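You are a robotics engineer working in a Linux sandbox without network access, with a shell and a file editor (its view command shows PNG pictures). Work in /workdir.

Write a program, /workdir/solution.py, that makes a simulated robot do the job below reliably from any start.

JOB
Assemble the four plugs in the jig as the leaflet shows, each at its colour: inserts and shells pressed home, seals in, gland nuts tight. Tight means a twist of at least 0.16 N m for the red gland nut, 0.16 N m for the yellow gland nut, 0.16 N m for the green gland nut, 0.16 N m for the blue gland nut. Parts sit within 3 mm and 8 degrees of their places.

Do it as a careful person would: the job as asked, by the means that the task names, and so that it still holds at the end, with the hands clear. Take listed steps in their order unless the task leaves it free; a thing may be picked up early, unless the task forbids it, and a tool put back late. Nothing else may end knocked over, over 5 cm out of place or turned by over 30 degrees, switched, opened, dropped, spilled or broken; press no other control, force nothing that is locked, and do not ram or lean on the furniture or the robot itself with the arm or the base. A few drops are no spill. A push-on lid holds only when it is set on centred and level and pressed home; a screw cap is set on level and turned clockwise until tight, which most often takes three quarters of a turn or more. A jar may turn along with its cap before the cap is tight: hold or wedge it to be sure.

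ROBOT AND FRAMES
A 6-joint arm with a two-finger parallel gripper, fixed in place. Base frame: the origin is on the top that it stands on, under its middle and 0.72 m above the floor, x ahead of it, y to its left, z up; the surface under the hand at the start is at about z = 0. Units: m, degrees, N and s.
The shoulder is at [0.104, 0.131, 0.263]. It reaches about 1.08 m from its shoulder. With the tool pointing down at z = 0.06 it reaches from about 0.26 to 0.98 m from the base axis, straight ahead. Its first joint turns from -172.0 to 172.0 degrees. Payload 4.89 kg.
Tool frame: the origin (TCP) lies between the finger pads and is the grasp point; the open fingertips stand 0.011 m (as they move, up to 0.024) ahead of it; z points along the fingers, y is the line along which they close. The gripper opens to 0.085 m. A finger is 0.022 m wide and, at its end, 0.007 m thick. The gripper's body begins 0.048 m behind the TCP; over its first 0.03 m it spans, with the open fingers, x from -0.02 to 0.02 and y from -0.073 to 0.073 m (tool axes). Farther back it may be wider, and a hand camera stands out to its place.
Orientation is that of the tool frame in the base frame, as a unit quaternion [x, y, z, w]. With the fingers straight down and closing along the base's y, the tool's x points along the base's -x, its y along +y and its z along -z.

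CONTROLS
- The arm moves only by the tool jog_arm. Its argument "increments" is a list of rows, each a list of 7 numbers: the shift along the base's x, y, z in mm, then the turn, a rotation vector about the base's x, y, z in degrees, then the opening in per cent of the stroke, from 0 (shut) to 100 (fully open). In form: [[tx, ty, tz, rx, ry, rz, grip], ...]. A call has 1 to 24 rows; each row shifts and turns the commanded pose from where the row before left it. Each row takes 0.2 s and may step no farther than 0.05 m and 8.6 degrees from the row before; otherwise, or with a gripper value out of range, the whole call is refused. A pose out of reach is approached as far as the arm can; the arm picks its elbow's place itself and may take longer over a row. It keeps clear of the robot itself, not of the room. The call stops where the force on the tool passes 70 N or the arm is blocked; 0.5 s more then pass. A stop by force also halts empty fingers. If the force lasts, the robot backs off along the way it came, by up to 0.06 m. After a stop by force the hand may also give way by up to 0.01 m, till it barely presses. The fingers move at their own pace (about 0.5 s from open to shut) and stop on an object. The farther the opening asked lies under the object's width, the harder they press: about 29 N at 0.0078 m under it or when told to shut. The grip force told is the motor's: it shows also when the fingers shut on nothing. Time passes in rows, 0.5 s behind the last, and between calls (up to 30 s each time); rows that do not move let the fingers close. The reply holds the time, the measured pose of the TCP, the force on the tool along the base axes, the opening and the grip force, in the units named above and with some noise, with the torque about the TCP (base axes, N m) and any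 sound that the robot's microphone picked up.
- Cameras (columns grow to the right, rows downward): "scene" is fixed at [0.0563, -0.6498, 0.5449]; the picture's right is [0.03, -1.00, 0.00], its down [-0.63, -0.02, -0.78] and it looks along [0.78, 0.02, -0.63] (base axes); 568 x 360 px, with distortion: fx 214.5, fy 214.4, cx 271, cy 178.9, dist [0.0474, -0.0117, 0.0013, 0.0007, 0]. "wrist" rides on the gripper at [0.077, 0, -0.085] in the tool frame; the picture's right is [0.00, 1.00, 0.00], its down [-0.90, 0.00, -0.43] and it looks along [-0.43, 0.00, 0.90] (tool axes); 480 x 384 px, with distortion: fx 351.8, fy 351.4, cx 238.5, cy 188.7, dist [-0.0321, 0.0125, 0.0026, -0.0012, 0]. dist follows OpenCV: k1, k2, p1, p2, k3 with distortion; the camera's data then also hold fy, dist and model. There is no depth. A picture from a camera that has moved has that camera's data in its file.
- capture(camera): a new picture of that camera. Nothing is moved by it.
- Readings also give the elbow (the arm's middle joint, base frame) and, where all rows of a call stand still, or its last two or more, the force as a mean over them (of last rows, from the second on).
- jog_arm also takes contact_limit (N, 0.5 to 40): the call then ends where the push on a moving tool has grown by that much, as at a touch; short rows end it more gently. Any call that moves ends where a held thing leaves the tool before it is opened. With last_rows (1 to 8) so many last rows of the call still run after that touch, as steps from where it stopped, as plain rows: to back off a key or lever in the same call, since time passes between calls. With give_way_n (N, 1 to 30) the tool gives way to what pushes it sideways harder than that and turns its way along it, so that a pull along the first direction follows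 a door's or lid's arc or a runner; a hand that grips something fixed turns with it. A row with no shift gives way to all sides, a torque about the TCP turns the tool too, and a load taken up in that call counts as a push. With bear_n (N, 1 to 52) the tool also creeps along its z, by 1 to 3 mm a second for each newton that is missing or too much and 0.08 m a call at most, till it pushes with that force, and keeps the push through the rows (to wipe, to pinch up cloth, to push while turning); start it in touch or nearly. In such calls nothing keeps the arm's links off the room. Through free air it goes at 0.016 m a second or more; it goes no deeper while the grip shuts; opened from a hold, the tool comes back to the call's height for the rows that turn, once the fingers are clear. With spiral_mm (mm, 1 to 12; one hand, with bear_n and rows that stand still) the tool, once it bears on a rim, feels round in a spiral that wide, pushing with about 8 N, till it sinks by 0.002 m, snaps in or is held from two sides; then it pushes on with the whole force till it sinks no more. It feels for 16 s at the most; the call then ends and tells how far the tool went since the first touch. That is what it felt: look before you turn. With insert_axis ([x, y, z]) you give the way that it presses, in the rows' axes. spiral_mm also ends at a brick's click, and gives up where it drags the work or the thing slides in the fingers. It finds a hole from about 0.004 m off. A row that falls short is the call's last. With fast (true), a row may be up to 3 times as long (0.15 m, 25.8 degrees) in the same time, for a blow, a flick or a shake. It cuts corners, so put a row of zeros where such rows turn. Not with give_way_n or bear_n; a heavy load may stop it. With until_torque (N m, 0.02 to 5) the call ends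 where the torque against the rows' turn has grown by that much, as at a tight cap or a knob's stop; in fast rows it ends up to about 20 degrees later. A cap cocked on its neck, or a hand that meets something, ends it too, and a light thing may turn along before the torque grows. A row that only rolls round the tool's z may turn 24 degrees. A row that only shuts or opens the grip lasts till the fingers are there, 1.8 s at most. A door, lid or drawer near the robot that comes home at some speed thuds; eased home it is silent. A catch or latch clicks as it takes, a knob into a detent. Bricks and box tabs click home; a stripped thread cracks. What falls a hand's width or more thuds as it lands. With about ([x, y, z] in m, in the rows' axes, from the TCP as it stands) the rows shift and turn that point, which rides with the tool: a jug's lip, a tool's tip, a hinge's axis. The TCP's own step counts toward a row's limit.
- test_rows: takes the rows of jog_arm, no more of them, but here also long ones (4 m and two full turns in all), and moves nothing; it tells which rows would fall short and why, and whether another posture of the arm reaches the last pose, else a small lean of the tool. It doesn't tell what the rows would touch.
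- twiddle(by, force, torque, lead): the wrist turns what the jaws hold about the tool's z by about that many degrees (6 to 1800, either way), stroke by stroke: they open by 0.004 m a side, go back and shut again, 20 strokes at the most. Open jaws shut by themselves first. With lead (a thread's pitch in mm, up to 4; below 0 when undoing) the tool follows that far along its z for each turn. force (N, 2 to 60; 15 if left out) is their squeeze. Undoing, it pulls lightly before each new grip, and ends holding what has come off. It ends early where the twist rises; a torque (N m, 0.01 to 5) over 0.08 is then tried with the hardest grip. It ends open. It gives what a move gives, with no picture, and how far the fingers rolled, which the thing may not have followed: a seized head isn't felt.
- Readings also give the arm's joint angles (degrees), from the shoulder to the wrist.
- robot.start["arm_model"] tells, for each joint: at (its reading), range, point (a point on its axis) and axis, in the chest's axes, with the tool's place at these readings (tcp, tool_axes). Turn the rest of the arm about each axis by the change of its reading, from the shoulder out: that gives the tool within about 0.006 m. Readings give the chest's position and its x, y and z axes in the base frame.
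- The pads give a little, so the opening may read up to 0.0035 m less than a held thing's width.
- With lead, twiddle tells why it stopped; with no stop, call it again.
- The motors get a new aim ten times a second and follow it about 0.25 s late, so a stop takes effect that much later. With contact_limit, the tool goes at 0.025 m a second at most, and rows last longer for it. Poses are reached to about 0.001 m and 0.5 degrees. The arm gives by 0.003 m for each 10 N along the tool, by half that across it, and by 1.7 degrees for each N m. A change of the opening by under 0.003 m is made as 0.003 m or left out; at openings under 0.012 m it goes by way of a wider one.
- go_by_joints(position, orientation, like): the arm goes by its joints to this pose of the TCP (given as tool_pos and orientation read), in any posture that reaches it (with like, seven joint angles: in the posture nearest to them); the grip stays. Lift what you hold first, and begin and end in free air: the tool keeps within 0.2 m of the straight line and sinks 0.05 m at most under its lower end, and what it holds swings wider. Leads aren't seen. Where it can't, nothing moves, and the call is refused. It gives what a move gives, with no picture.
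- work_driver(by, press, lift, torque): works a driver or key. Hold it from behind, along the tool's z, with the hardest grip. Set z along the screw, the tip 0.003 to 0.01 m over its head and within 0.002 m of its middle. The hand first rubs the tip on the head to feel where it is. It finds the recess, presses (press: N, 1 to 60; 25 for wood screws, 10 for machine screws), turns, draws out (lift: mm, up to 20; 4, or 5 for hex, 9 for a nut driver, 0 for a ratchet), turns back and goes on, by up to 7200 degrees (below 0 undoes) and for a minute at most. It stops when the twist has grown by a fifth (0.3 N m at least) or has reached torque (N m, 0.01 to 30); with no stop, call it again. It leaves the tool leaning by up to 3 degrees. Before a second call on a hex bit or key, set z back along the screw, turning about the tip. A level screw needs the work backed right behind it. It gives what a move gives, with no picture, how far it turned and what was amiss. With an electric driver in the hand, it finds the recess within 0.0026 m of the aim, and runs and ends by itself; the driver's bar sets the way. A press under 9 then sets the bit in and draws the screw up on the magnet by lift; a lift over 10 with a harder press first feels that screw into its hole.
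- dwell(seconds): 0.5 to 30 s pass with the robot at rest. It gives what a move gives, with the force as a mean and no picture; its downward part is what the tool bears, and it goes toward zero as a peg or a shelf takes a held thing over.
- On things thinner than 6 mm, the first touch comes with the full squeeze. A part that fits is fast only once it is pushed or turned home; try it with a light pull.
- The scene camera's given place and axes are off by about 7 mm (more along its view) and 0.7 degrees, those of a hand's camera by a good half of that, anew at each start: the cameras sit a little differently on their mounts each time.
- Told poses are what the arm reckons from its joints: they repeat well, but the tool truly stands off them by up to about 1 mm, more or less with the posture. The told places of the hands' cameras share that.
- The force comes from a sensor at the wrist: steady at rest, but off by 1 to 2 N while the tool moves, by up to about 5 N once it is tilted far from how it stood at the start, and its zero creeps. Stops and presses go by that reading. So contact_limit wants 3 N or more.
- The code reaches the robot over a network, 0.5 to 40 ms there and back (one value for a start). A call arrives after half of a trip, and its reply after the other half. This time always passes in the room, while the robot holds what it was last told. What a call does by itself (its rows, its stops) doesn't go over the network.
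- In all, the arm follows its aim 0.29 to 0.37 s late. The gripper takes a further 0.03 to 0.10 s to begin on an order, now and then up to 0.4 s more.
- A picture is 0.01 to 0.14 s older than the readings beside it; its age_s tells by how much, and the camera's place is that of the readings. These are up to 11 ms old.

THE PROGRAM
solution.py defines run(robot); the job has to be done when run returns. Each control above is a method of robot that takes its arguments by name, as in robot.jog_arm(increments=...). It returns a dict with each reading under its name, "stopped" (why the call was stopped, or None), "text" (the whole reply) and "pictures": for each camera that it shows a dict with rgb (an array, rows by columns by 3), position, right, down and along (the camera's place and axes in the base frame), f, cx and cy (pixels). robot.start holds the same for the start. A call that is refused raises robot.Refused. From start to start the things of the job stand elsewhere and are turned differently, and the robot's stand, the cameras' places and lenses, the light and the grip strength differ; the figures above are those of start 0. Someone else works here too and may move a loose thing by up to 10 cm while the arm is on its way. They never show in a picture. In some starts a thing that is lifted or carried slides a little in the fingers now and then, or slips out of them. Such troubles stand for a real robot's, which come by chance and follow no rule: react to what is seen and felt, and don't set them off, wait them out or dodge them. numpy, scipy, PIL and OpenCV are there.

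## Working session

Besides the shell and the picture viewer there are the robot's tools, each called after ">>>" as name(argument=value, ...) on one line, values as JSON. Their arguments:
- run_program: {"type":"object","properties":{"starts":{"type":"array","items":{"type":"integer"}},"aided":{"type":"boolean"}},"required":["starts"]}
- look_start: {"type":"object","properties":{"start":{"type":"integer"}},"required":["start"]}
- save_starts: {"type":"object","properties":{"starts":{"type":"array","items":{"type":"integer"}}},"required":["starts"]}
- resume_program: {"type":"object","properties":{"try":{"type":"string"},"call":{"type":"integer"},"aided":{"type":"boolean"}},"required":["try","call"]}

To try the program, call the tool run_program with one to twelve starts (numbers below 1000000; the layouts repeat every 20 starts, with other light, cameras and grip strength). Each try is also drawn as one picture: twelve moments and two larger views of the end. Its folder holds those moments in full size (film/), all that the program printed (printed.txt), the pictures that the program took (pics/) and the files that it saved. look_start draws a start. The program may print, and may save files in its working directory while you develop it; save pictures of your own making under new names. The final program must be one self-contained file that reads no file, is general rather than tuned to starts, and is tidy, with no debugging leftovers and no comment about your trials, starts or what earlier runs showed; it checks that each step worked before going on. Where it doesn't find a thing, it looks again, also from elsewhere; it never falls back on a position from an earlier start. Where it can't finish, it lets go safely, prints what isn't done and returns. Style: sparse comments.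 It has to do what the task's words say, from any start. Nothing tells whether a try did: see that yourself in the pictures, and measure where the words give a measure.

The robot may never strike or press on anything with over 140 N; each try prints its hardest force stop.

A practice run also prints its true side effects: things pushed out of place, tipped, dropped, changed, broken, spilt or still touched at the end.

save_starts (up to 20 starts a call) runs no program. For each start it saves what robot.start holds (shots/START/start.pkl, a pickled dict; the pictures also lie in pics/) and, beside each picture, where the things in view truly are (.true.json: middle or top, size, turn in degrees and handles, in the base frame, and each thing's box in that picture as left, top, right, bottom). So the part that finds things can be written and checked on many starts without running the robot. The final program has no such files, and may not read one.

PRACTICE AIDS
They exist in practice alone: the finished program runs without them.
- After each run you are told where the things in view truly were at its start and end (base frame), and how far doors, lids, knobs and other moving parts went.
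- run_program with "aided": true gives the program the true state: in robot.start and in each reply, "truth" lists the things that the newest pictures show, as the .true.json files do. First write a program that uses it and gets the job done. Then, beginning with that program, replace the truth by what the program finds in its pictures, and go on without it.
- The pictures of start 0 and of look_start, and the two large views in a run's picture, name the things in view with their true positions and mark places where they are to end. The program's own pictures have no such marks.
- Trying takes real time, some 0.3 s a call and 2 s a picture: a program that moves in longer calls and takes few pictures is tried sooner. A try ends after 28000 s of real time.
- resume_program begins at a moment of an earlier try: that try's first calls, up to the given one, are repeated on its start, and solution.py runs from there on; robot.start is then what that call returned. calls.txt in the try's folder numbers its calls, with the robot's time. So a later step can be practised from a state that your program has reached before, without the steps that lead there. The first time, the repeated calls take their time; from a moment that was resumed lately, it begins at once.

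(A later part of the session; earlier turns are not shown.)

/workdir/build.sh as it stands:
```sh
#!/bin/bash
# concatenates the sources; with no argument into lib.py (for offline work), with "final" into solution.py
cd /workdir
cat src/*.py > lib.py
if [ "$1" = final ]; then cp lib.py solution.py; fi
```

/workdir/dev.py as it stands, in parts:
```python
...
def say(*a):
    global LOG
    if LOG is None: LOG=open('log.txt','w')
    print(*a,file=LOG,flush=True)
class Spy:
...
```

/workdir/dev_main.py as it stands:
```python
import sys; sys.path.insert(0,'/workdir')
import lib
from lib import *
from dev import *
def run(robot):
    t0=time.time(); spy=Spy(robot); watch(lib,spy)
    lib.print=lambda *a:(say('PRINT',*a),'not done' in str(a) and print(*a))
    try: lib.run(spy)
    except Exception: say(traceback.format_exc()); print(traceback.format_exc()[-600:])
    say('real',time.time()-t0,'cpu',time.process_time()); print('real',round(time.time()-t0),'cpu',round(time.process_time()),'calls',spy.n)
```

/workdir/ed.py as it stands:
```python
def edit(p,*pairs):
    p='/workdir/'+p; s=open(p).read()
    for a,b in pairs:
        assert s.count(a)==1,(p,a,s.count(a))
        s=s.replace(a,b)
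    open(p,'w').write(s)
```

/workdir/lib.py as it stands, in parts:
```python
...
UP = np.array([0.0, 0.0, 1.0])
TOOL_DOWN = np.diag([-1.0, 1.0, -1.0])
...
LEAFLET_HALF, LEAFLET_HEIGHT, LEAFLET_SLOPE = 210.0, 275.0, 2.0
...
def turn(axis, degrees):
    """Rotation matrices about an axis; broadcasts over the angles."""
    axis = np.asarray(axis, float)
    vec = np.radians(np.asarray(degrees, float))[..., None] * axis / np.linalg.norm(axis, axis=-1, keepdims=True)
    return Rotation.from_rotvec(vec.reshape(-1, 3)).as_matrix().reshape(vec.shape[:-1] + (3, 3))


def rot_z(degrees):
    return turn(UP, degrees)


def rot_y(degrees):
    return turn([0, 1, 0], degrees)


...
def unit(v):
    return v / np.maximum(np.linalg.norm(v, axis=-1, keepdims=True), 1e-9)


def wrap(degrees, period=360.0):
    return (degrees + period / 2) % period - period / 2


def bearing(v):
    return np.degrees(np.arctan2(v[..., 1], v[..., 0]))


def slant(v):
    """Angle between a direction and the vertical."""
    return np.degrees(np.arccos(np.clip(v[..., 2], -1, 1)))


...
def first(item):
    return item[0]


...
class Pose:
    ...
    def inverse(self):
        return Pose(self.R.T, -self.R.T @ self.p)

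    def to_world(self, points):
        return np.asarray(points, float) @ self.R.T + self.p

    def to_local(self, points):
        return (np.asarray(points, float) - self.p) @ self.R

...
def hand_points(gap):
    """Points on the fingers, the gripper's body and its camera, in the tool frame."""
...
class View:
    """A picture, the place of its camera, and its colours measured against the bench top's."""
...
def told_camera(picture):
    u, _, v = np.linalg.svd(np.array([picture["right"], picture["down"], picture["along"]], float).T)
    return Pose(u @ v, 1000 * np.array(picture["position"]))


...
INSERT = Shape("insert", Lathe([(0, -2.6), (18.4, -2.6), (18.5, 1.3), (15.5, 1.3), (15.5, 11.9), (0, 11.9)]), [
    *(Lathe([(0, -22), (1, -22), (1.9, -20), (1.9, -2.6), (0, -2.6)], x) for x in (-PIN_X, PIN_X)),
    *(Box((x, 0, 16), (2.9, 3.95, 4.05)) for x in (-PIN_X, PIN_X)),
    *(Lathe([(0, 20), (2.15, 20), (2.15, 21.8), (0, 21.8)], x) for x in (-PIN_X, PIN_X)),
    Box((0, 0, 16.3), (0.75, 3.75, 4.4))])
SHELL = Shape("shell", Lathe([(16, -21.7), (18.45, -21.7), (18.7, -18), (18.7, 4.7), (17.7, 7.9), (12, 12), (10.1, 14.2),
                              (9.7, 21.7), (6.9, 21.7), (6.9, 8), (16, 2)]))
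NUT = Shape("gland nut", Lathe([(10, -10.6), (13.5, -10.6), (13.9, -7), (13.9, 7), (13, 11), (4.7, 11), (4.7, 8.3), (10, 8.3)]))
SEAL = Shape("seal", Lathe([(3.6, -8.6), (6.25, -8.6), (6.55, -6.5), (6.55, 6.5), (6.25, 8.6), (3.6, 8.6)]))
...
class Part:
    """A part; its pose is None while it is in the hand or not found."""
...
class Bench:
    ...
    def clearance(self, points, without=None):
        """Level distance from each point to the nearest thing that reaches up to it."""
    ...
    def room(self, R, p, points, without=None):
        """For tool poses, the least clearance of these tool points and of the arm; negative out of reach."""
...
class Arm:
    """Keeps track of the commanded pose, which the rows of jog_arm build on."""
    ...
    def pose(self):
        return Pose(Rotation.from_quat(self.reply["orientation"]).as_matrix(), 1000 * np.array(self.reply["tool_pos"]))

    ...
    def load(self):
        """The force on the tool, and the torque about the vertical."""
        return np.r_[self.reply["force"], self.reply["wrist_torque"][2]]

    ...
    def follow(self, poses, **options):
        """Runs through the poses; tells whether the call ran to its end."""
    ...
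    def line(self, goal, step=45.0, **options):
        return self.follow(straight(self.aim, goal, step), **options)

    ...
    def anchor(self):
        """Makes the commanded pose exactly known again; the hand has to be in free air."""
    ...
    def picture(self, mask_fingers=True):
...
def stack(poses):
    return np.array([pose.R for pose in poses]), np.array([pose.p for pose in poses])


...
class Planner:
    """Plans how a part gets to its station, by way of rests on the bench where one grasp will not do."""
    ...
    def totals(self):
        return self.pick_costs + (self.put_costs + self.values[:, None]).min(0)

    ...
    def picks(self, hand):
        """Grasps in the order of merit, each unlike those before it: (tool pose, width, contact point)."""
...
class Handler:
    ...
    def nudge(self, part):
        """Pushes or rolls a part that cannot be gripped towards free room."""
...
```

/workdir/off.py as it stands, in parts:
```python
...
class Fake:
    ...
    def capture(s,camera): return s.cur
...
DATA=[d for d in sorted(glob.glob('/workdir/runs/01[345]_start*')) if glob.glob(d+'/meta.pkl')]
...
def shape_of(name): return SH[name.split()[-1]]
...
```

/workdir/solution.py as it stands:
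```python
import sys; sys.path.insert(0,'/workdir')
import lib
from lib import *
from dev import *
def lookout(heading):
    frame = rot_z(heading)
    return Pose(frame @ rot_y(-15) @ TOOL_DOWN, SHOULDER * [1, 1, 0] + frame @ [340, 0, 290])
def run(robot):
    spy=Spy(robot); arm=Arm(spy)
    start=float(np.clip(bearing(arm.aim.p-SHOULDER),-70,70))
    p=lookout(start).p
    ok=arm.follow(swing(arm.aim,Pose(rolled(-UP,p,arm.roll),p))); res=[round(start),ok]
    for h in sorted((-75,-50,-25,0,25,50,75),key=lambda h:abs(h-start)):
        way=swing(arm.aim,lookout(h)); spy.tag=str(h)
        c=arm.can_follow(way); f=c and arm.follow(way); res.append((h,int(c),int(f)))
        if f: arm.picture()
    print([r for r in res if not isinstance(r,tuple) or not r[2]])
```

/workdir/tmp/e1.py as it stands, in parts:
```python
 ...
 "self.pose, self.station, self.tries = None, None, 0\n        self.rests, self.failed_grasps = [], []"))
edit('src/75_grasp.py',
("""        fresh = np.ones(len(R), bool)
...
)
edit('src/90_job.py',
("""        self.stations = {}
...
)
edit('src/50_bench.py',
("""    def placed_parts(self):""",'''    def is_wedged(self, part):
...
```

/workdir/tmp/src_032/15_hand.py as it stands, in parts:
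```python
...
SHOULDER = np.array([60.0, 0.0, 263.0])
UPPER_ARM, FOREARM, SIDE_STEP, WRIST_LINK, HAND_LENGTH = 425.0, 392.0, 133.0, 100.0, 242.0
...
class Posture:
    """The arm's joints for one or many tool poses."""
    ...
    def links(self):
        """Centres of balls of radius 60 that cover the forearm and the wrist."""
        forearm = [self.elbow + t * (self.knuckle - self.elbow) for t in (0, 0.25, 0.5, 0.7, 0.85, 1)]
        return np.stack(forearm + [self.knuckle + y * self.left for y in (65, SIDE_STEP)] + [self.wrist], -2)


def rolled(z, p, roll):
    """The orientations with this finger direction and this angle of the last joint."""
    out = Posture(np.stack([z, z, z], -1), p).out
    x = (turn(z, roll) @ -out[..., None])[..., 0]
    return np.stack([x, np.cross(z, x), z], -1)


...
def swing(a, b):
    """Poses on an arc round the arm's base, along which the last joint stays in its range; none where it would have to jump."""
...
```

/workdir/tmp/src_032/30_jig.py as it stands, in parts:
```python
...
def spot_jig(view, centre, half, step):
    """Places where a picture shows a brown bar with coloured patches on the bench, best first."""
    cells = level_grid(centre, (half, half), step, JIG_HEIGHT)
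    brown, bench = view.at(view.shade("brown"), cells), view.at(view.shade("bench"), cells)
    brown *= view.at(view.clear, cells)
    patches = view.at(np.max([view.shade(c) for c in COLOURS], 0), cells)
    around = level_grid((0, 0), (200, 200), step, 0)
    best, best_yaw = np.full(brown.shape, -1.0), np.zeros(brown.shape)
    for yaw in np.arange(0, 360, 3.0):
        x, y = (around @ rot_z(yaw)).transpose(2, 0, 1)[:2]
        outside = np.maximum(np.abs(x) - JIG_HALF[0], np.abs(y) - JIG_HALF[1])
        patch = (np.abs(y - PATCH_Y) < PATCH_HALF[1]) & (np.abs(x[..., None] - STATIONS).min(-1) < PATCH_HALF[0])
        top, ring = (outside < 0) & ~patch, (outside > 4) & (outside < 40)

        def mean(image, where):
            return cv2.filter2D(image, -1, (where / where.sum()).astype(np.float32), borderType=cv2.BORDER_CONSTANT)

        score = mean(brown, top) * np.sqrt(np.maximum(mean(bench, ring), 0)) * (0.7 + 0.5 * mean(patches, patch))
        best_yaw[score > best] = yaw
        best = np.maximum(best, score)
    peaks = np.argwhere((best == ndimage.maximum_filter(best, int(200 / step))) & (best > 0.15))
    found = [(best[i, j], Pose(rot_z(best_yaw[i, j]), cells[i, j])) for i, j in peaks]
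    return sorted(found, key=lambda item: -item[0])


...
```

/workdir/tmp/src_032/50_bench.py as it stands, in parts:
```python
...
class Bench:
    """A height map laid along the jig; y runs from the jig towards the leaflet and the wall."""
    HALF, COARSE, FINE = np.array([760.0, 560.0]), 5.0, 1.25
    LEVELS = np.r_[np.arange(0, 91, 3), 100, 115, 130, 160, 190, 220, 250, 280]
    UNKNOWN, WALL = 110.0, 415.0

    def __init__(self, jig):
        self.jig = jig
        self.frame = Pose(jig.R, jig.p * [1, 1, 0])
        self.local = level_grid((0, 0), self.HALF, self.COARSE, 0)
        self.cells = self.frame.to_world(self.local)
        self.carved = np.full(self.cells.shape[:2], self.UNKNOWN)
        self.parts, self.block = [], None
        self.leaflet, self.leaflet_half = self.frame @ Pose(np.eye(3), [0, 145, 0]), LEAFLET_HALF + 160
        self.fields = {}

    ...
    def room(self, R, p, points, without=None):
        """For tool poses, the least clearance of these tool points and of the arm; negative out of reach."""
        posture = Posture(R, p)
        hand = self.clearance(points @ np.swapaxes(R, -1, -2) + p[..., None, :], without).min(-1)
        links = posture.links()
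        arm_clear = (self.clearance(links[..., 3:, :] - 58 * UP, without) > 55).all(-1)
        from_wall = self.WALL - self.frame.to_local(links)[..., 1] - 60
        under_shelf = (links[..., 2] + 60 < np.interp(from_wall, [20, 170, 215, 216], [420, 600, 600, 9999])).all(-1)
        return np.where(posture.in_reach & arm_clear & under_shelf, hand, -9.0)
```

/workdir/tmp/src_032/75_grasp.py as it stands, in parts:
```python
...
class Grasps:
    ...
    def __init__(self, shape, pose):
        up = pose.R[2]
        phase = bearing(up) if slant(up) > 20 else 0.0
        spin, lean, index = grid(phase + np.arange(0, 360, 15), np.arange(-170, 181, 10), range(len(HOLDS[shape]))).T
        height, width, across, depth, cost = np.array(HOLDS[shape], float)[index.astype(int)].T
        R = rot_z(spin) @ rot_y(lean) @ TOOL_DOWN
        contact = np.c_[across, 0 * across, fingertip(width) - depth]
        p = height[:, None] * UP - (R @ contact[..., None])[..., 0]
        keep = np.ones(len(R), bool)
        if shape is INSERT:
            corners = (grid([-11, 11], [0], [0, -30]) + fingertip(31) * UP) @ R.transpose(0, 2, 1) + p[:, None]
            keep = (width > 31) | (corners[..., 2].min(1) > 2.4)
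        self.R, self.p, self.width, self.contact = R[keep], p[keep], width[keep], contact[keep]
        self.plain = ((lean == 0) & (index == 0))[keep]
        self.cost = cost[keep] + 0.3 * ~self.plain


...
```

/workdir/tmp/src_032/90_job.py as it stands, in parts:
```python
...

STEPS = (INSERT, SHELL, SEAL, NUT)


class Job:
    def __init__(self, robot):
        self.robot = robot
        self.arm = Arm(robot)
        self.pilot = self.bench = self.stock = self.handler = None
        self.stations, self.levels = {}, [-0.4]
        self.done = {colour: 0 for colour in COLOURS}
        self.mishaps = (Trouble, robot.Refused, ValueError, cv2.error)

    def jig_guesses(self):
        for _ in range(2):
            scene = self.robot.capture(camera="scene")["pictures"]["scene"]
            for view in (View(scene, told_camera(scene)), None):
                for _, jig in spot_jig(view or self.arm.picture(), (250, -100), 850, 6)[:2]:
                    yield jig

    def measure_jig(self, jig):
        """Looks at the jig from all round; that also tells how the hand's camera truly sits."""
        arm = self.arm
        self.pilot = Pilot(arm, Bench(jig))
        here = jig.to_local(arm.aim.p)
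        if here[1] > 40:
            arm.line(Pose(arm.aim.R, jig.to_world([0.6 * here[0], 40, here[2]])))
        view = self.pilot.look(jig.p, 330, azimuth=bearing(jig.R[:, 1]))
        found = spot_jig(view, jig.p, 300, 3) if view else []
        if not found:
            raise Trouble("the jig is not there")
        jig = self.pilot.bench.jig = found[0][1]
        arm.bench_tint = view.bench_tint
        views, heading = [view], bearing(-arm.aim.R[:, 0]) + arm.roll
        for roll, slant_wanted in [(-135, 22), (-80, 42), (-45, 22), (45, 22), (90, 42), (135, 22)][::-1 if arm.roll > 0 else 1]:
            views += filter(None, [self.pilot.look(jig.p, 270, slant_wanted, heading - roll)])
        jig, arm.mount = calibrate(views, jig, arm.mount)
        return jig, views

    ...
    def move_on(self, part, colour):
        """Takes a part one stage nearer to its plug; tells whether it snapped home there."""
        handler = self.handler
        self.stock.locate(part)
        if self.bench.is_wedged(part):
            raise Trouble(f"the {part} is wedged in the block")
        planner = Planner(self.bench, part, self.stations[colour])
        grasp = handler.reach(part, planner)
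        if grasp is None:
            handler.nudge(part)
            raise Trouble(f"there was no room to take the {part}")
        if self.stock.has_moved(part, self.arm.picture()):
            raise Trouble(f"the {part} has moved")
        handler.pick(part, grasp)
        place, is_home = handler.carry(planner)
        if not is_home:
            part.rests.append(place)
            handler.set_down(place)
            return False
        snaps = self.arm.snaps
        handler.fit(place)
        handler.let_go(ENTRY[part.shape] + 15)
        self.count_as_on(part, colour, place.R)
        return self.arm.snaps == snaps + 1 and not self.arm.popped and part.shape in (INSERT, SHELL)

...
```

```bash
cd /workdir; PYTHONPATH=. python3 - <<'E'
from ed import edit
edit('src/15_hand.py',('''        """Centres of balls of radius 60 that cover the forearm and the wrist."""
        forearm = [self.elbow + t * (self.knuckle - self.elbow) for t in (0, 0.25, 0.5, 0.7, 0.85, 1)]
        return np.stack(forearm + [self.knuckle + y * self.left for y in (65, SIDE_STEP)] + [self.wrist], -2)
''','''        """Centres of balls of radius 60 that cover the elbow, the forearm and the wrist."""
        housing = [self.elbow + y * self.left for y in (180, 90)]
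        forearm = [self.elbow + t * (self.knuckle - self.elbow) for t in (0, 0.25, 0.5, 0.7, 0.85, 1)]
        return np.stack(housing + forearm + [self.knuckle + y * self.left for y in (65, SIDE_STEP)] + [self.wrist], -2)
'''))
edit('src/50_bench.py',('links[..., 3:, :]','links[..., 5:, :]'),
('''        from_wall = self.WALL - self.frame.to_local(links)[..., 1] - 60
        under_shelf = (links[..., 2] + 60 < np.interp(from_wall, [20, 170, 215, 216], [420, 600, 600, 9999])).all(-1)
''','''        under_shelf = (links[..., 2] + 60 < np.interp(self.frame.to_local(links)[..., 1] + 60, *self.HEADROOM)).all(-1)
'''),
('''    UNKNOWN, WALL = 110.0, 415.0
''','''    UNKNOWN, WALL = 110.0, 415.0
    # The free height under the shelf and its brackets, by y.
    HEADROOM = (177, 178, 245, 395), (9999, 600, 600, 420)
'''))
edit('src/30_jig.py',('''    """Places where a picture shows a brown bar with coloured patches on the bench, best first."""''',
'''    """Places where a picture shows a brown bar on the bench, with coloured patches on the robot's side; best first."""'''),
('''        score = mean(brown, top) * np.sqrt(np.maximum(mean(bench, ring), 0)) * (0.7 + 0.5 * mean(patches, patch))
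''','''        score = mean(brown, top) * np.sqrt(np.maximum(mean(bench, ring), 0)) * (0.7 + 0.5 * mean(patches, patch))
        score *= cells @ rot_z(yaw)[:, 1] > -100
'''))
edit('src/90_job.py',('''STEPS = (INSERT, SHELL, SEAL, NUT)
''','''STEPS = (INSERT, SHELL, SEAL, NUT)
LOOKOUTS = (-75, -50, -25, 0, 25, 50)


def lookout(heading):
    """A pose close to the arm's base, clear of the bench's furnishings, from which the hand's camera looks outwards."""
    return Pose(rot_z(heading), SHOULDER * [1, 1, 0]) @ Pose(rot_y(-15) @ TOOL_DOWN, [340, 0, 290])
'''),
('''        for _ in range(2):
            scene = self.robot.capture(camera="scene")["pictures"]["scene"]
            for view in (View(scene, told_camera(scene)), None):
                for _, jig in spot_jig(view or self.arm.picture(), (250, -100), 850, 6)[:2]:
                    yield jig
''','''        """Draws the hand in and looks round; yields sure finds at once, doubtful ones last."""
        arm, doubtful = self.arm, []
        start = np.clip(bearing(arm.aim.p - SHOULDER), LOOKOUTS[0] + 5, LOOKOUTS[-1])
        arm.follow(swing(arm.aim, Pose(rolled(-UP, lookout(start).p, arm.roll), lookout(start).p)))
        for heading in sorted(LOOKOUTS, key=lambda heading: abs(heading - start)):
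            arm.follow(swing(arm.aim, lookout(heading)))
            for score, jig in spot_jig(arm.picture(), SHOULDER + 600 * rot_z(heading)[:, 0], 450, 5)[:1]:
                if score > 0.72:
                    yield jig
                if score > 0.35:
                    doubtful.append((score, jig))
        for _, jig in sorted(doubtful, key=first, reverse=True):
            yield jig
'''),
('''        here = jig.to_local(arm.aim.p)
        if here[1] > 40:
            arm.line(Pose(arm.aim.R, jig.to_world([0.6 * here[0], 40, here[2]])))
''',''),
('''        self.robot = robot
        self.arm = Arm(robot)''','''        self.arm = Arm(robot)'''))
E
grep -n "self.robot" src/90_job.py; ./build.sh
cat > tmp/elb.py <<'E'
import sys; sys.path.insert(0,'/workdir')
from off import *
for d in sorted(DATA,key=lambda d:int(d.split('start')[1])):
    m=pickle.load(open(d+'/meta.pkl','rb')); T=Pose(*m['jig']); F=Pose(T.R,T.p*[1,1,0])
    tr=m['T'] if 'T' in m else None
    pts=np.array([np.array(t['centre'])*1000 for t in (tr.values() if isinstance(tr,dict) else tr) if any(k in t['name'] for k in('insert','shell','nut','seal'))])
    res=[]
    for z in(30,90):
        p=np.c_[pts[:,:2],np.full(len(pts),z)]; P=Posture(np.broadcast_to(TOOL_DOWN,(len(p),3,3)),p); L=F.to_local(P.links())
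        bad=(L[...,2]+60>=np.interp(L[...,1]+60,*Bench.HEADROOM)).any(-1)
        res.append((int(L[:,0,1].max()),[F.to_local(q)[:2].round().tolist() for q in pts[bad]]))
    print(d.split('start')[1],res)
E
python3 tmp/elb.py
```

```text
0 [(72, []), (70, [])]
1 [(30, []), (-7, [])]
2 [(145, [[-224.0, 249.0]]), (145, [])]
3 [(70, []), (57, [])]
4 [(2, []), (-147, [])]
5 [(93, []), (93, [])]
6 [(113, []), (80, [])]
7 [(86, []), (59, [])]
8 [(110, []), (110, [])]
9 [(103, []), (101, [])]
10 [(86, []), (83, [])]
11 [(203, []), (-61, [])]
12 [(90, []), (76, [])]
13 [(112, []), (81, [])]
14 [(110, []), (110, [])]
15 [(85, []), (68, [])]
16 [(111, []), (89, [])]
17 [(89, []), (66, [])]
18 [(85, []), (82, [])]
19 [(93, []), (93, [])]
```

```bash
cd /workdir; ls runs/034_start102/pics | tail -42 | head -60 | tr '\n' ' '; cat > tmp/elb2.py <<'E'
import sys; sys.path.insert(0,'/workdir')
from off import *
import json
J={int(d.split('start')[1]):Pose(*pickle.load(open(d+'/meta.pkl','rb'))['jig']) for d in DATA}
F=Pose(J[2].R,J[2].p*[1,1,0])
def reach(R,p,off=205,r=58):
    P=Posture(R,p); a=np.cross(P.left,UP)
    pts=np.array([P.elbow+o*P.left+r*(np.cos(t)*a+np.sin(t)*UP) for o in(75,off) for t in np.radians(np.arange(0,360,5))])
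    L=F.to_local(pts); k=L[:,2]>620
    return F.to_local(P.elbow).round(),F.to_local(P.links()[0]).round(),(L[k,1].max().round() if k.any() else None)
for z in(14,30,60,90): print(z,reach(TOOL_DOWN,np.array([460,-296,z])))
st=pickle.load(open('/workdir/shots/2/start.pkl','rb')); m=Arm(Fake(st)).told_mount
for f in sorted(glob.glob('/workdir/runs/034_start102/pics/*wrist*.json')):
    c=told_camera(json.load(open(f))); t=c@m.inverse()
    r=reach(t.R,t.p)
    if r[2] and r[2]>150: print(f[-18:],t.p.round(),slant(-t.axis).round(),r,reach(t.R,t.p*[1,1,0]+[0,0,20]))
E
python3 tmp/elb2.py
```

```text
579_wrist.json 579_wrist.png 583_wrist.json 583_wrist.png 587_wrist.json 587_wrist.png 615_wrist.json 615_wrist.png 618_wrist.json 618_wrist.png 622_wrist.json 622_wrist.png 627_wrist.json 627_wrist.png 631_wrist.json 631_wrist.png 717_wrist.json 717_wrist.png 720_wrist.json 720_wrist.png 724_wrist.json 724_wrist.png 728_wrist.json 728_wrist.png 732_wrist.json 732_wrist.png 795_wrist.json 795_wrist.png 798_wrist.json 798_wrist.png 802_wrist.json 802_wrist.png 868_wrist.json 868_wrist.png 871_wrist.json 871_wrist.png 875_wrist.json 875_wrist.png 880_wrist.json 880_wrist.png 884_wrist.json 884_wrist.png 14 (array([-337.,   -8.,  619.]), array([-448.,  133.,  619.]), np.float64(189.0))
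30 (array([-349.,  -18.,  629.]), array([-460.,  124.,  629.]), np.float64(179.0))
60 (array([-371.,  -35.,  644.]), array([-482.,  106.,  644.]), np.float64(162.0))
90 (array([-393.,  -53.,  657.]), array([-505.,   89.,  657.]), np.float64(144.0))
ics/798_wrist.json [ 477. -266.   99.] 32.0 (array([-414.,   12.,  641.]), array([-565.,  109.,  641.]), np.float64(172.0)) (array([-375.,   73.,  594.]), array([-526.,  170.,  594.]), np.float64(226.0))
ics/802_wrist.json [ 465. -287.   80.] 30.0 (array([-396.,   15.,  634.]), array([-540.,  122.,  634.]), np.float64(183.0)) (array([-362.,   60.,  597.]), array([-506.,  167.,  597.]), np.float64(224.0))
```

```bash
cd /workdir; cat > tmp/plan2.py <<'E'
import sys; sys.path.insert(0,'/workdir')
from off import *
import json
L=int(sys.argv[1])
d=[d for d in DATA if int(d.split('start')[1])==L][0]; m=pickle.load(open(d+'/meta.pkl','rb')); T=Pose(*m['jig']); b=Bench(T); b.carved[:]=0
leaf=None
for n in range(1000+L,1099,20):
    for f in glob.glob(f'/workdir/shots/{n}/pics/*.true.json'):
        for t in json.load(open(f)) if isinstance(json.load(open(f)),list) else json.load(open(f)).get('things',[]):
            if t['name']=='plug leaflet': leaf=t
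c=b.frame.to_local(np.array(leaf['centre'])*1000); print('leaflet',c.round(),leaf['yaw'])
b.leaflet,b.leaflet_half=b.frame@Pose(rot_z(wrap(leaf['yaw']-bearing(T.R[:,0]),180)),[c[0],205,0]),LEAFLET_HALF
tr=m['T']; tr=list(tr.values()) if isinstance(tr,dict) else tr
for t in tr:
    if t['name'].endswith('nut') or t['name'].endswith('seal'):
        p=Part(shape_of(t['name']),t['name'].split()[0]); p.pose=Pose(np.eye(3),np.array(t['centre'])*1000); b.parts.append(p)
for p in b.parts:
    q=b.frame.to_local(p.pose.p)
    if q[1]<150: continue
    pl=Planner(b,p,T); out=[]
    for tool,w,c in itertools.islice(pl.picks(Pose(TOOL_DOWN,p.pose.p+100*UP)),4):
        out.append((int(slant(-tool.axis)),int(bearing(b.frame.R.T@-tool.axis)),int(b.frame.to_local(Posture(tool.R,tool.p).links()[0])[1])))
    print(p,q.round(),round(pl.totals().min(),1),out)
E
python3 tmp/plan2.py 2
```

```text
Traceback (most recent call last):
  File "/workdir/tmp/plan2.py", line 11, in <module>
    c=b.frame.to_local(np.array(leaf['centre'])*1000); print('leaflet',c.round(),leaf['yaw'])
                                ~~~~^^^^^^^^^^
TypeError: 'NoneType' object is not subscriptable
```

```bash
cd /workdir; grep -l "plug leaflet" shots/*/pics/*.true.json | sed 's/shots.//; s/.pics.*//' | sort -un | tr '\n' ' '; echo; grep -H "== leaflet" runs/0[123]*_start{2,22}/log.txt 2>/dev/null; python3 - <<'E'
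import pickle,glob
for r in sorted(glob.glob('/workdir/runs/0[123]*_start2')+glob.glob('/workdir/runs/0[123]*_start22')):
    try: L=open(r+'/log.txt').read()
    except: continue
    i=L.find('>> install gland nut green')
    if i>0: print(r,[l[:150] for l in L[i:].split('\n') if l.startswith(('<< reach','== located','>> pick'))][:3])
E
```

```text
0 11 1001 1003 1014 1021 1024 1039 1041 1044 1053 1061 1064 1072 1083 1084 
runs/029_start22/log.txt:== leaflet [ 40. 210.   0.] 210.0
/workdir/runs/018_start2 ['== located green gland nut <460.1 -295.7 10.3 tilt 0.9 x@0> err [ 0.1  0.3 -0.7] true tilt 0', '<< reach <462.1 -289.4 30.8 tilt 160.1 x@-105>', '>> pick green gland nut <462.1 -289.4 30.8 tilt 160.1 x@-105> call 814']
/workdir/runs/029_start22 ['== located green gland nut <460.5 -296.5 10.3 tilt 0.8 x@-0> err [ 0.5 -0.5 -0.7] true tilt 0', '<< reach <460.4 -290.1 30.9 tilt 160.8 x@90>', '>> pick green gland nut <460.4 -290.1 30.9 tilt 160.8 x@90> call 725']
```

```bash
cd /workdir; python3 - <<'E'
s=open('tmp/plan2.py').read()
a=s.index("leaf=None"); b=s.index("tr=m['T']")
s=s[:a]+"b.leaflet,b.leaflet_half=b.frame@Pose(np.eye(3),[float(sys.argv[2]),208,0]),LEAFLET_HALF\n"+s[b:]
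open('tmp/plan2.py','w').write(s)
E
python3 tmp/plan2.py 2 40; cat >> tmp/elb2.py <<'E'
print('---')
for p,b in(([462.1,-289.4,30.8],-105),([460.4,-290.1,30.9],90)):
    ax=unit(np.array([460.3,-296,11])-p); print(ax.round(2),reach(rolled(ax,np.array(p),0),np.array(p)))
E
python3 tmp/elb2.py | tail -2
```

```text
seal [ 36. 162.   9.] 0.0 [(0, 0, 103), (0, 0, 103), (0, 0, 103), (0, 0, 103)]
seal [324. 248.   9.] 7.8 [(29, -89, 90), (29, -89, 90), (9, -149, 138), (50, -104, 64)]
red gland nut [-284.  172.   11.] 0.0 [(0, 0, 97), (0, 0, 97), (0, 0, 97), (0, 0, 97)]
green gland nut [-224.  249.   11.] inf []
blue gland nut [-312.  224.   11.] 0.0 [(0, 0, 108), (0, 0, 108), (0, 0, 108), (0, 0, 108)]
[-0.1 -0.3 -0.9] (array([-359.,   21.,  617.]), array([-491.,  144.,  617.]), np.float64(203.0))
[-0.  -0.3 -1. ] (array([-353.,   11.,  619.]), array([-479.,  140.,  619.]), np.float64(198.0))
```

```bash
cd /workdir; cat >> tmp/plan2.py <<'E'
p=[p for p in b.parts if p.colour=='green'][0]; pl=Planner(b,p,T); g=pl.grasps
R,P=p.pose.R@g.R,p.pose.to_world(g.p); k=(slant(-R[...,2])<45)&(np.abs(g.contact[:,0])<1)
R,P=R[k],P[k]; pts=hand_points(34)
hand=b.clearance(pts@np.swapaxes(R,-1,-2)+P[:,None],p).min(-1); po=Posture(R,P); L=b.frame.to_local(po.links())
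tab={}
for i in range(len(R)):
    key=(int(round(slant(-R[i,:,2]))),int(round(bearing(b.frame.R.T@-R[i,:,2])/30)*30))
    if hand[i]>tab.get(key,(-99,))[0]: tab[key]=(round(hand[i],1),L[i,0,1:].round().tolist(),bool(po.in_reach[i]),float(b.room(R[i],P[i],pts,p).round(1)))
for key in sorted(tab):
    if tab[key][0]>0: print(key,tab[key])
E
python3 tmp/plan2.py 2 40 | tail -n +6
```

```text
(20, -180) (np.float64(13.1), [145.0, 615.0], True, -9.0)
(20, -150) (np.float64(14.4), [148.0, 610.0], True, -9.0)
(20, -120) (np.float64(4.4), [136.0, 613.0], True, -9.0)
(20, 150) (np.float64(4.4), [145.0, 617.0], True, -9.0)
(20, 180) (np.float64(8.1), [145.0, 616.0], True, -9.0)
(30, -180) (np.float64(30.6), [169.0, 593.0], True, -9.0)
(30, -150) (np.float64(25.6), [172.0, 587.0], False, -9.0)
(30, -120) (np.float64(16.9), [159.0, 581.0], False, -9.0)
(30, 120) (np.float64(0.6), [161.0, 602.0], True, -9.0)
(30, 150) (np.float64(20.6), [160.0, 603.0], True, -9.0)
(30, 180) (np.float64(25.6), [164.0, 599.0], True, -9.0)
(40, -180) (np.float64(16.9), [199.0, 561.0], False, -9.0)
(40, -150) (np.float64(19.4), [203.0, 533.0], False, -9.0)
(40, -120) (np.float64(13.4), [185.0, 527.0], False, -9.0)
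(40, -90) (np.float64(1.9), [127.0, 553.0], False, -9.0)
(40, 120) (np.float64(5.6), [179.0, 585.0], True, -9.0)
(40, 150) (np.float64(20.6), [179.0, 585.0], True, -9.0)
(40, 180) (np.float64(25.6), [188.0, 575.0], True, -9.0)
```

```bash
cd /workdir; cat > tmp/exp_shelf.py <<'E'
import sys; sys.path.insert(0,'/workdir')
import lib,glob
from lib import *
from dev import *
def run(robot):
    spy=Spy(robot); arm=Arm(spy)
    T=Pose(*pickle.load(open(glob.glob('/workdir/runs/01[345]_start2')[-1]+'/meta.pkl','rb'))['jig']); F=Pose(T.R,T.p*[1,1,0])
    start=float(np.clip(bearing(arm.aim.p-SHOULDER),-70,50)); p=lookout(start).p
    arm.follow(swing(arm.aim,Pose(rolled(-UP,p,arm.roll),p)))
    for b,z in((-28,60),(-12,60),(-28,110)):
        P=lambda r,z=z:Pose(rot_z(b)@TOOL_DOWN,SHOULDER*[1,1,0]+rot_z(b)@[r,0,z])
        arm.follow(swing(arm.aim,P(400,200))); arm.line(P(400)); arm.anchor()
        r=400
        while True:
            L=F.to_local(Posture(P(r).R,P(r).p).links()[0])
            if L[1]>120: break
            r+=2
        arm.line(P(r),15)
        while F.to_local(P(r).p)[1]<365:
            r+=3; ok=arm.line(P(r)); po=Posture(P(r).R,P(r).p); L=F.to_local(po.links()[0]); dev=arm.pose.p-P(r).p
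            say('##',b,r,L,dev)
            if not ok or np.linalg.norm(dev)>2.2: break
        m=Posture(arm.pose.R,arm.pose.p)
        print(b,z,'r',r,'asked',L,'measured',F.to_local(m.links()[0]),'left.y %.2f'%(m.left@F.R[:,1]),dev,arm.reply['stopped'])
        arm.line(P(400),15); arm.line(P(400,200))
E
cp tmp/exp_shelf.py solution.py
```

```text
(no output)
```

>>> run_program(starts=[2], aided=true)

```text
start 2: the program ran to its end; ended at 50 s after 37 calls; force stops 0; side effects: none; picture: runs/041_start2/film.png
truly, at the start (base frame, m): cord seal middle [0.372, -0.556, 0.009], turned 122.0 degrees; cord seal middle [0.457, -0.844, 0.009], turned -110.0 degrees; red pin insert middle [0.281, -0.192, 0.027], turned -94.0 degrees; red plug shell middle [0.1, -0.726, 0.022], turned 53.0 degrees; red gland nut middle [0.383, -0.236, 0.011], turned -99.0 degrees; yellow pin insert middle [0.215, -0.187, 0.027], turned -94.0 degrees; yellow plug shell middle [0.281, -0.895, 0.022], turned -96.0 degrees; yellow gland nut middle [0.348, -0.352, 0.011], turned 37.0 degrees; green pin insert middle [0.276, -0.258, 0.027], turned -94.0 degrees; green plug shell middle [0.106, -0.653, 0.022], turned 88.0 degrees; green gland nut middle [0.46, -0.296, 0.011], turned -179.0 degrees; blue pin insert middle [0.243, -0.334, 0.018], turned 175.0 degrees; blue plug shell middle [0.273, -0.718, 0.022], turned -50.0 degrees; blue gland nut middle [0.435, -0.208, 0.011], turned -174.0 degrees; slotted block middle [0.246, -0.222, 0.012], turned -94.0 degrees; black lead middle [0.279, -0.024, 0.003]
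truly, at the end (base frame, m): cord seal middle [0.457, -0.844, 0.009], turned -110.0 degrees; red pin insert middle [0.281, -0.192, 0.027], turned -94.0 degrees; red plug shell middle [0.1, -0.726, 0.022], turned 53.0 degrees; red gland nut middle [0.383, -0.236, 0.011], turned -99.0 degrees; yellow pin insert middle [0.215, -0.187, 0.027], turned -94.0 degrees; yellow plug shell middle [0.281, -0.895, 0.022], turned -96.0 degrees; yellow gland nut middle [0.348, -0.352, 0.011], turned 37.0 degrees; green pin insert middle [0.276, -0.258, 0.027], turned -94.0 degrees; green plug shell middle [0.106, -0.653, 0.022], turned 88.0 degrees; green gland nut middle [0.46, -0.296, 0.011], turned -179.0 degrees; blue pin insert middle [0.243, -0.334, 0.018], turned 175.0 degrees; blue plug shell middle [0.273, -0.718, 0.022], turned -50.0 degrees; blue gland nut middle [0.435, -0.208, 0.011], turned -174.0 degrees; slotted block middle [0.246, -0.222, 0.012], turned -94.0 degrees; grey lead middle [0.375, -0.024, 0.003]; black lead middle [0.279, -0.024, 0.003]
-28 60 r 586 asked [-500.1  145.   616.2] measured [-499.5  144.8  616.4] left.y 0.66 [-1.1  0.1 -0.4] None
-12 60 r 546 asked [-587.1  120.3  629.8] measured [-587.2  120.1  630. ] left.y 0.44 [-1.1  0.1 -0.4] None
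-28 110 r 590 asked [-521.6  120.8  635.7] measured [-521.2  121.2  635.4] left.y 0.65 [-1.1  0.1 -0.4] None
```

```bash
cd /workdir; cat > tmp/exp_shelf.py <<'E'
import sys; sys.path.insert(0,'/workdir')
import lib,glob
from lib import *
from dev import *
T=Pose(*pickle.load(open(glob.glob('/workdir/runs/01[345]_start2')[-1]+'/meta.pkl','rb'))['jig']); F=Pose(T.R,T.p*[1,1,0])
CASES=((-31,560,25),(-31,570,10),(-18,560,30))
def pose(b,r,t,z): return Pose(rot_z(b)@turn([np.sin(np.radians(-40)),np.cos(np.radians(40)),0],-t)@TOOL_DOWN,SHOULDER*[1,1,0]+rot_z(b)@[r,0,z])
def H(p): return F.to_local(Posture(p.R,p.p).links()[0])
def run(robot):
    spy=Spy(robot); arm=Arm(spy)
    start=float(np.clip(bearing(arm.aim.p-SHOULDER),-70,50)); p=lookout(start).p
    arm.follow(swing(arm.aim,Pose(rolled(-UP,p,arm.roll),p)))
    for b,r,t in CASES:
        P=lambda z:pose(b,r,t,z)
        arm.follow(swing(arm.aim,pose(b,420,t,200))); arm.line(P(200)); arm.anchor()
        z=200
        while H(P(z))[1]<135 and z>50: z-=2
        arm.line(P(z),15)
        while z>42:
            z-=3; ok=arm.line(P(z)); dev=arm.pose.p-P(z).p
            say('##',b,z,H(P(z)),dev)
            if not ok or np.linalg.norm(dev)>2.5: break
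        m=Posture(arm.pose.R,arm.pose.p)
        print(b,t,'z',z,'asked',H(P(z)),'measured',H(arm.pose),'left.y %.2f'%(m.left@F.R[:,1]),dev,arm.reply['stopped'])
        arm.line(P(200),15); arm.line(pose(b,420,t,200))
if __name__=='__main__':
    for c in CASES: print(c,F.to_local(pose(*c,0).p),[(H(pose(*c,z)),bool(Posture(pose(*c,z).R,pose(*c,z).p).in_reach)) for z in(200,100,42)],F.to_local(pose(*c,42).to_world(hand_points(85))).max(0))
E
python3 tmp/exp_shelf.py; cp tmp/exp_shelf.py solution.py
```

```text
(-31, 560, 25) [-232.1  329.4    0. ] [(array([-547.3,   49.5,  677.5]), True), (array([-472.4,  103. ,  645.3]), True), (array([-426.1,  136. ,  611.9]), True)] [-153.   365.2  231.7]
(-31, 570, 10) [-226.9  338.     0. ] [(array([-554.1,   59.2,  672.2]), True), (array([-499.1,  108.7,  643.7]), True), (array([-463.7,  140.6,  616.1]), True)] [-150.6  391.8  236.3]
(-18, 560, 30) [-347.6  381.7    0. ] [(array([-584.3,   41.2,  677.3]), True), (array([-516.9,  111.9,  642. ]), True), (array([-476.3,  154.6,  605.8]), True)] [-257.2  409.9  227.2]
```

```bash
cd /workdir; python3 - <<'E'
s=open('tmp/exp_shelf.py').read()
a=s.index("CASES="); b=s.index("def H(")
s=s[:a]+'''CASES=((-270,290,28),(-380,330,33),(-250,130,38))
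def pose(x,y,t,z):
    if y==420: return Pose(pose(x,0,t,z).R,F.to_world([x+60,130,z]))
    return Pose(F.R@rot_y(-t)@rot_z(90)@TOOL_DOWN,F.to_world([x,y,z]))
'''+s[b:]
open('tmp/exp_shelf.py','w').write(s)
E
python3 tmp/exp_shelf.py; cp tmp/exp_shelf.py solution.py
```

```text
(-270, 290, 28) [-270.  290.    0.] [(array([-620.4,   20.8,  679.1]), True), (array([-563.9,  105.1,  644. ]), True), (array([-529.9,  155.9,  607.1]), True)] [-220.8  352.   229.5]
(-380, 330, 33) [-380.  330.    0.] [(array([-661.6,   -1.5,  675.6]), True), (array([-633.8,   90.1,  639.2]), True), (array([-617.1,  145.1,  602.9]), True)] [-332.2  392.   224.2]
(-250, 130, 38) [-250.  130.    0.] [(array([-630.8,  -10.1,  687.9]), True), (array([-477.7,  123.6,  631.3]), False), (array([-405.2,  187. ,  555.5]), False)] [-204.   192.   217.6]
```

```bash
cd /workdir; sed -i 's/^CASES=.*/CASES=((-255,280,32),(-330,320,37))/' tmp/exp_shelf.py; python3 tmp/exp_shelf.py; cp tmp/exp_shelf.py solution.py
```

```text
(-255, 280, 32) [-255.  280.    0.] [(array([-614.5,   27.2,  677.7]), True), (array([-554.2,  114.8,  638.4]), True), (array([-519. ,  165.8,  598.2]), True)] [-206.9  342.   225.4]
(-330, 320, 37) [-330.  320.    0.] [(array([-644.8,   20. ,  672.7]), True), (array([-608.1,  112.8,  630.8]), True), (array([-586.9,  166.4,  590.7]), True)] [-283.6  382.   219. ]
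```

>>> run_program(starts=[2], aided=true)

```text
start 2: the program ran to its end; ended at 34 s after 20 calls; force stops 0; side effects: pressed on stock shelf with the arm or base; picture: runs/042_start2/film.png
truly, at the start (base frame, m): cord seal middle [0.372, -0.556, 0.009], turned 122.0 degrees; cord seal middle [0.457, -0.844, 0.009], turned -110.0 degrees; red pin insert middle [0.281, -0.192, 0.027], turned -94.0 degrees; red plug shell middle [0.1, -0.726, 0.022], turned 53.0 degrees; red gland nut middle [0.383, -0.236, 0.011], turned -99.0 degrees; yellow pin insert middle [0.215, -0.187, 0.027], turned -94.0 degrees; yellow plug shell middle [0.281, -0.895, 0.022], turned -96.0 degrees; yellow gland nut middle [0.348, -0.352, 0.011], turned 37.0 degrees; green pin insert middle [0.276, -0.258, 0.027], turned -94.0 degrees; green plug shell middle [0.106, -0.653, 0.022], turned 88.0 degrees; green gland nut middle [0.46, -0.296, 0.011], turned -179.0 degrees; blue pin insert middle [0.243, -0.334, 0.018], turned 175.0 degrees; blue plug shell middle [0.273, -0.718, 0.022], turned -50.0 degrees; blue gland nut middle [0.435, -0.208, 0.011], turned -174.0 degrees; slotted block middle [0.246, -0.222, 0.012], turned -94.0 degrees; black lead middle [0.279, -0.024, 0.003]
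truly, at the end (base frame, m): cord seal middle [0.372, -0.556, 0.009], turned 122.0 degrees; cord seal middle [0.324, -0.6, 0.009], turned 11.0 degrees; cord seal middle [0.457, -0.844, 0.009], turned -110.0 degrees; red pin insert middle [0.281, -0.192, 0.027], turned -94.0 degrees; red plug shell middle [0.1, -0.726, 0.022], turned 53.0 degrees; red gland nut middle [0.383, -0.236, 0.011], turned -99.0 degrees; yellow pin insert middle [0.215, -0.187, 0.027], turned -94.0 degrees; yellow plug shell middle [0.281, -0.895, 0.022], turned -96.0 degrees; yellow gland nut middle [0.348, -0.352, 0.011], turned 37.0 degrees; green pin insert middle [0.276, -0.258, 0.027], turned -94.0 degrees; green plug shell middle [0.106, -0.653, 0.022], turned 88.0 degrees; green gland nut middle [0.46, -0.296, 0.011], turned -179.0 degrees; blue pin insert middle [0.243, -0.334, 0.018], turned 175.0 degrees; blue plug shell middle [0.273, -0.718, 0.022], turned -50.0 degrees; blue gland nut middle [0.435, -0.208, 0.011], turned -174.0 degrees; slotted block middle [0.246, -0.222, 0.012], turned -94.0 degrees
-255 32 z 58 asked [-528.4  152.2  610.5] measured [-531.1  148.5  613.6] left.y 0.57 [1.2 0.1 5.1] stopped in row 1: the arm was blocked (upper arm on something outside); the commanded pose is now the measured one
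-330 37 z 73 asked [-598.   138.3  613.5] measured [-541.5  148.5  613.1] left.y 0.54 [-38.2 -60.9 -11.5] stopped in row 2: the arm was blocked; the commanded pose is now the measured one
```

```bash
cd /workdir; cut -c1-230 runs/042_start2/log.txt | tail -22
```

```text
6 t=8 jog 1  [ 490.7 -265.    72.8] F [-1.7, 0.6, 1.9] T [0.08, -0.17, 0.09] gap 85.1 0.0 j6 -39.4 
## -255 73 [-537.5  139.   621.2] [ 0.1  0.3 -0.2]
7 t=9 jog 1  [ 491.  -265.2   69.9] F [-1.6, 0.3, 1.8] T [0.11, -0.17, 0.1] gap 85.1 0.0 j6 -39.4 
## -255 70 [-535.7  141.7  619.2] [ 0.4  0.1 -0.1]
8 t=10 jog 1  [ 490.9 -265.    66.9] F [-1.4, 0.1, 1.9] T [0.14, -0.15, 0.08] gap 85.1 0.0 j6 -39.4 
## -255 67 [-533.8  144.3  617. ] [ 0.3  0.3 -0.1]
9 t=11 jog 1  [ 490.7 -265.2   63.7] F [-1.2, 0.2, 1.2] T [0.07, -0.12, 0.06] gap 85.1 0.1 j6 -39.4 
## -255 64 [-532.   146.9  614.9] [ 0.1  0.1 -0.3]
10 t=12 jog 1  [ 491.2 -265.3   62.6] F [-1.5, -0.3, 1.3] T [0.15, -0.15, 0.08] gap 85.1 0.1 j6 -39.4 the upper arm leant on something, up to 30 N
## -255 61 [-530.2  149.6  612.7] [0.6 0.  1.6]
11 t=14 jog 1  [ 491.8 -265.2   63.1] F [-1.3, 0.3, 1.3] T [0.06, -0.13, 0.06] gap 85.1 0.0 j6 -39.4 the upper arm leant on something, up to 320 N / hardest press of base, trunk or arm so far: 319 N / stops so far: 1 / stopped in 
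## -255 58 [-528.4  152.2  610.5] [1.2 0.1 5.1]
12 t=18 jog 10  [ 491.2 -264.7   62.5] F [-1.3, -0.1, 1.0] T [0.06, -0.13, 0.08] gap 85.1 0.0 j6 -39.3 the upper arm leant on something, up to 478 N / hardest press of base, trunk or arm so far: 474 N / stops so far: 2 / stopped i
13 t=22 jog 5  [ 492.  -265.2   63.5] F [-1.7, 0.6, 1.3] T [0.03, -0.18, 0.1] gap 85.1 0.1 j6 -39.3 the upper arm leant on something, up to 376 N / hardest press of base, trunk or arm so far: 474 N / stops so far: 3 / stopped in r
14 t=25 jog 5  [ 487.7 -262.3   61.1] F [-1.3, 0.2, 1.0] T [0.06, -0.12, 0.06] gap 85.1 0.1 j6 -39.5 the upper arm leant on something, up to 424 N / hardest press of base, trunk or arm so far: 474 N / stops so far: 4 / stopped in 
15 t=27 jog 4  [ 485.8 -261.5   59.2] F [-0.9, -0.1, 1.1] T [0.1, -0.08, 0.03] gap 85.1 0.0 j6 -39.2 the upper arm leant on something, up to 392 N / hardest press of base, trunk or arm so far: 474 N / stops so far: 5 / stopped in 
16 t=28 go_ 0  [ 485.7 -261.5   59.3] F [-1.0, -0.1, 1.3] T [0.12, -0.09, 0.04] gap 85.1 0.0 j6 -39.2 the upper arm leant on something, up to 294 N / hardest press of base, trunk or arm so far: 474 N / stops so far: 5
17 t=30 jog 6  [ 486.9 -261.    60.5] F [-1.0, 0.4, 1.0] T [0.04, -0.09, 0.03] gap 85.1 0.0 j6 -38.2 the upper arm leant on something, up to 286 N / hardest press of base, trunk or arm so far: 474 N / stops so far: 6 / stopped in 
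18 t=32 jog 2  [ 492.7 -251.4   61.5] F [-2.1, 0.4, 0.2] T [-0.02, -0.2, 0.11] gap 85.1 0.0 j6 -36.3 the upper arm leant on something, up to 350 N / hardest press of base, trunk or arm so far: 474 N / stops so far: 7 / stopped in 
## -330 73 [-598.   138.3  613.5] [-38.2 -60.9 -11.5]
19 t=32 jog 11  [ 490.4 -249.2   61.5] F [-1.1, 0.3, 1.4] T [0.09, -0.11, 0.05] gap 85.1 0.0 j6 -35.2 the upper arm leant on something, up to 432 N / hardest press of base, trunk or arm so far: 474 N / stops so far: 8 / stopped in
20 t=34 jog 5  [ 340.9 -249.2  199.1] F [-1.0, 0.4, 0.8] T [0.02, -0.08, 0.05] gap 85.1 0.1 j6 -52.8 hardest press of base, trunk or arm so far: 474 N / stops so far: 8
```

```bash
cd /workdir; PYTHONPATH=. python3 - <<'E'
from ed import edit
edit('src/15_hand.py',('for y in (180, 90)]','for y in (165, 85)]'))
edit('src/50_bench.py',
('''        under_shelf = (links[..., 2] + 60 < np.interp(self.frame.to_local(links)[..., 1] + 60, *self.HEADROOM)).all(-1)
        return np.where(posture.in_reach & arm_clear & under_shelf, hand, -9.0)
''','''        y, z = self.frame.to_local(links)[..., 1] + 60, links[..., 2] + 60
        from_shelf = np.maximum(self.SHELF_EDGE - y, np.interp(y, *self.UNDER_SHELF) - z).min(-1)
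        return np.where(posture.in_reach & arm_clear, np.minimum(hand, from_shelf), -9.0)
'''),
('''    # The free height under the shelf and its brackets, by y.
    HEADROOM = (177, 178, 245, 395), (9999, 600, 600, 420)
''','''    # The shelf on the wall: its front edge, and the free height under it and its brackets by y.
    SHELF_EDGE, UNDER_SHELF = 193.0, ((245, 395), (605, 425))
'''))
E
./build.sh; python3 tmp/plan2.py 2 40 | head -6; python3 tmp/plan2.py 2 30 | grep green;  python3 tmp/plan2.py 2 35 | grep green
```

```text
seal [ 36. 162.   9.] 0.0 [(0, 0, 89), (0, 0, 89), (0, 0, 89), (0, 0, 89)]
seal [324. 248.   9.] 7.8 [(29, -89, 75), (29, -89, 75), (9, -149, 124), (50, -104, 49)]
red gland nut [-284.  172.   11.] 0.0 [(0, 0, 84), (0, 0, 84), (0, 0, 84), (0, 0, 84)]
green gland nut [-224.  249.   11.] 8.1 [(20, -134, 124), (9, -164, 119)]
blue gland nut [-312.  224.   11.] 0.0 [(0, 0, 97), (0, 0, 97), (0, 0, 97), (0, 0, 97)]
(20, -180) (np.float64(13.1), [135.0, 615.0], True, -1.6)
green gland nut [-224.  249.   11.] 8.8 [(20, -149, 130)]
green gland nut [-224.  249.   11.] 8.8 [(20, -149, 130)]
```

```bash
cd /workdir; PYTHONPATH=. python3 - <<'E'
from ed import edit
edit('src/75_grasp.py',('np.arange(-170, 181, 10), range','np.r_[-170:181:10, -15, 15], range'))
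E
./build.sh; for x in 20 25 30 35 40 45; do python3 tmp/plan2.py 2 $x | grep green; done; grep -h "== leaflet" runs/*_start{2,22}/log.txt
```

```text
green gland nut [-224.  249.   11.] inf []
green gland nut [-224.  249.   11.] 9.2 [(20, -149, 130)]
green gland nut [-224.  249.   11.] 8.7 [(15, -149, 123)]
green gland nut [-224.  249.   11.] 7.4 [(14, -164, 126)]
green gland nut [-224.  249.   11.] 7.2 [(14, -164, 126), (20, -134, 124), (15, 165, 129), (15, 135, 131)]
green gland nut [-224.  249.   11.] 6.8 [(14, -164, 123), (20, -134, 124), (15, 135, 127), (15, 165, 126)]
== leaflet [ 40. 210.   0.] 210.0
```

```bash
cd /workdir; PYTHONPATH=. python3 - <<'E'
from ed import edit
edit('src/90_job.py',('''        if grasp is None:
            handler.nudge(part)
''','''        if grasp is None:
            part.failed_grasps.clear()
            handler.nudge(part)
'''))
E
./build.sh; cp dev_main.py solution.py; cat tmp/sum.sh
```

```text
#!/bin/bash
# troubles, regrasps, nut rounds of a run
for d in /workdir/runs/$1_*; do echo "--- ${d##*_} takes $(grep -c '^>> take ' $d/log.txt) rests $(grep -c '^>> set_down' $d/log.txt) refused $(grep -c 'test_rows short' $d/log.txt) | $(grep '^<< \(press\|tighten\)' $d/log.txt | awk '{printf "%s%.2f ", substr($2,1,1), $3}')"; grep "^PRINT" $d/log.txt | grep -v assembled | sed 's/PRINT Trouble: //; s/the arm was stopped on its way: stopped in row [0-9]*://' | cut -c1-60 | uniq -c | tr -s ' ' | tr '\n' ';'; echo; done
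```

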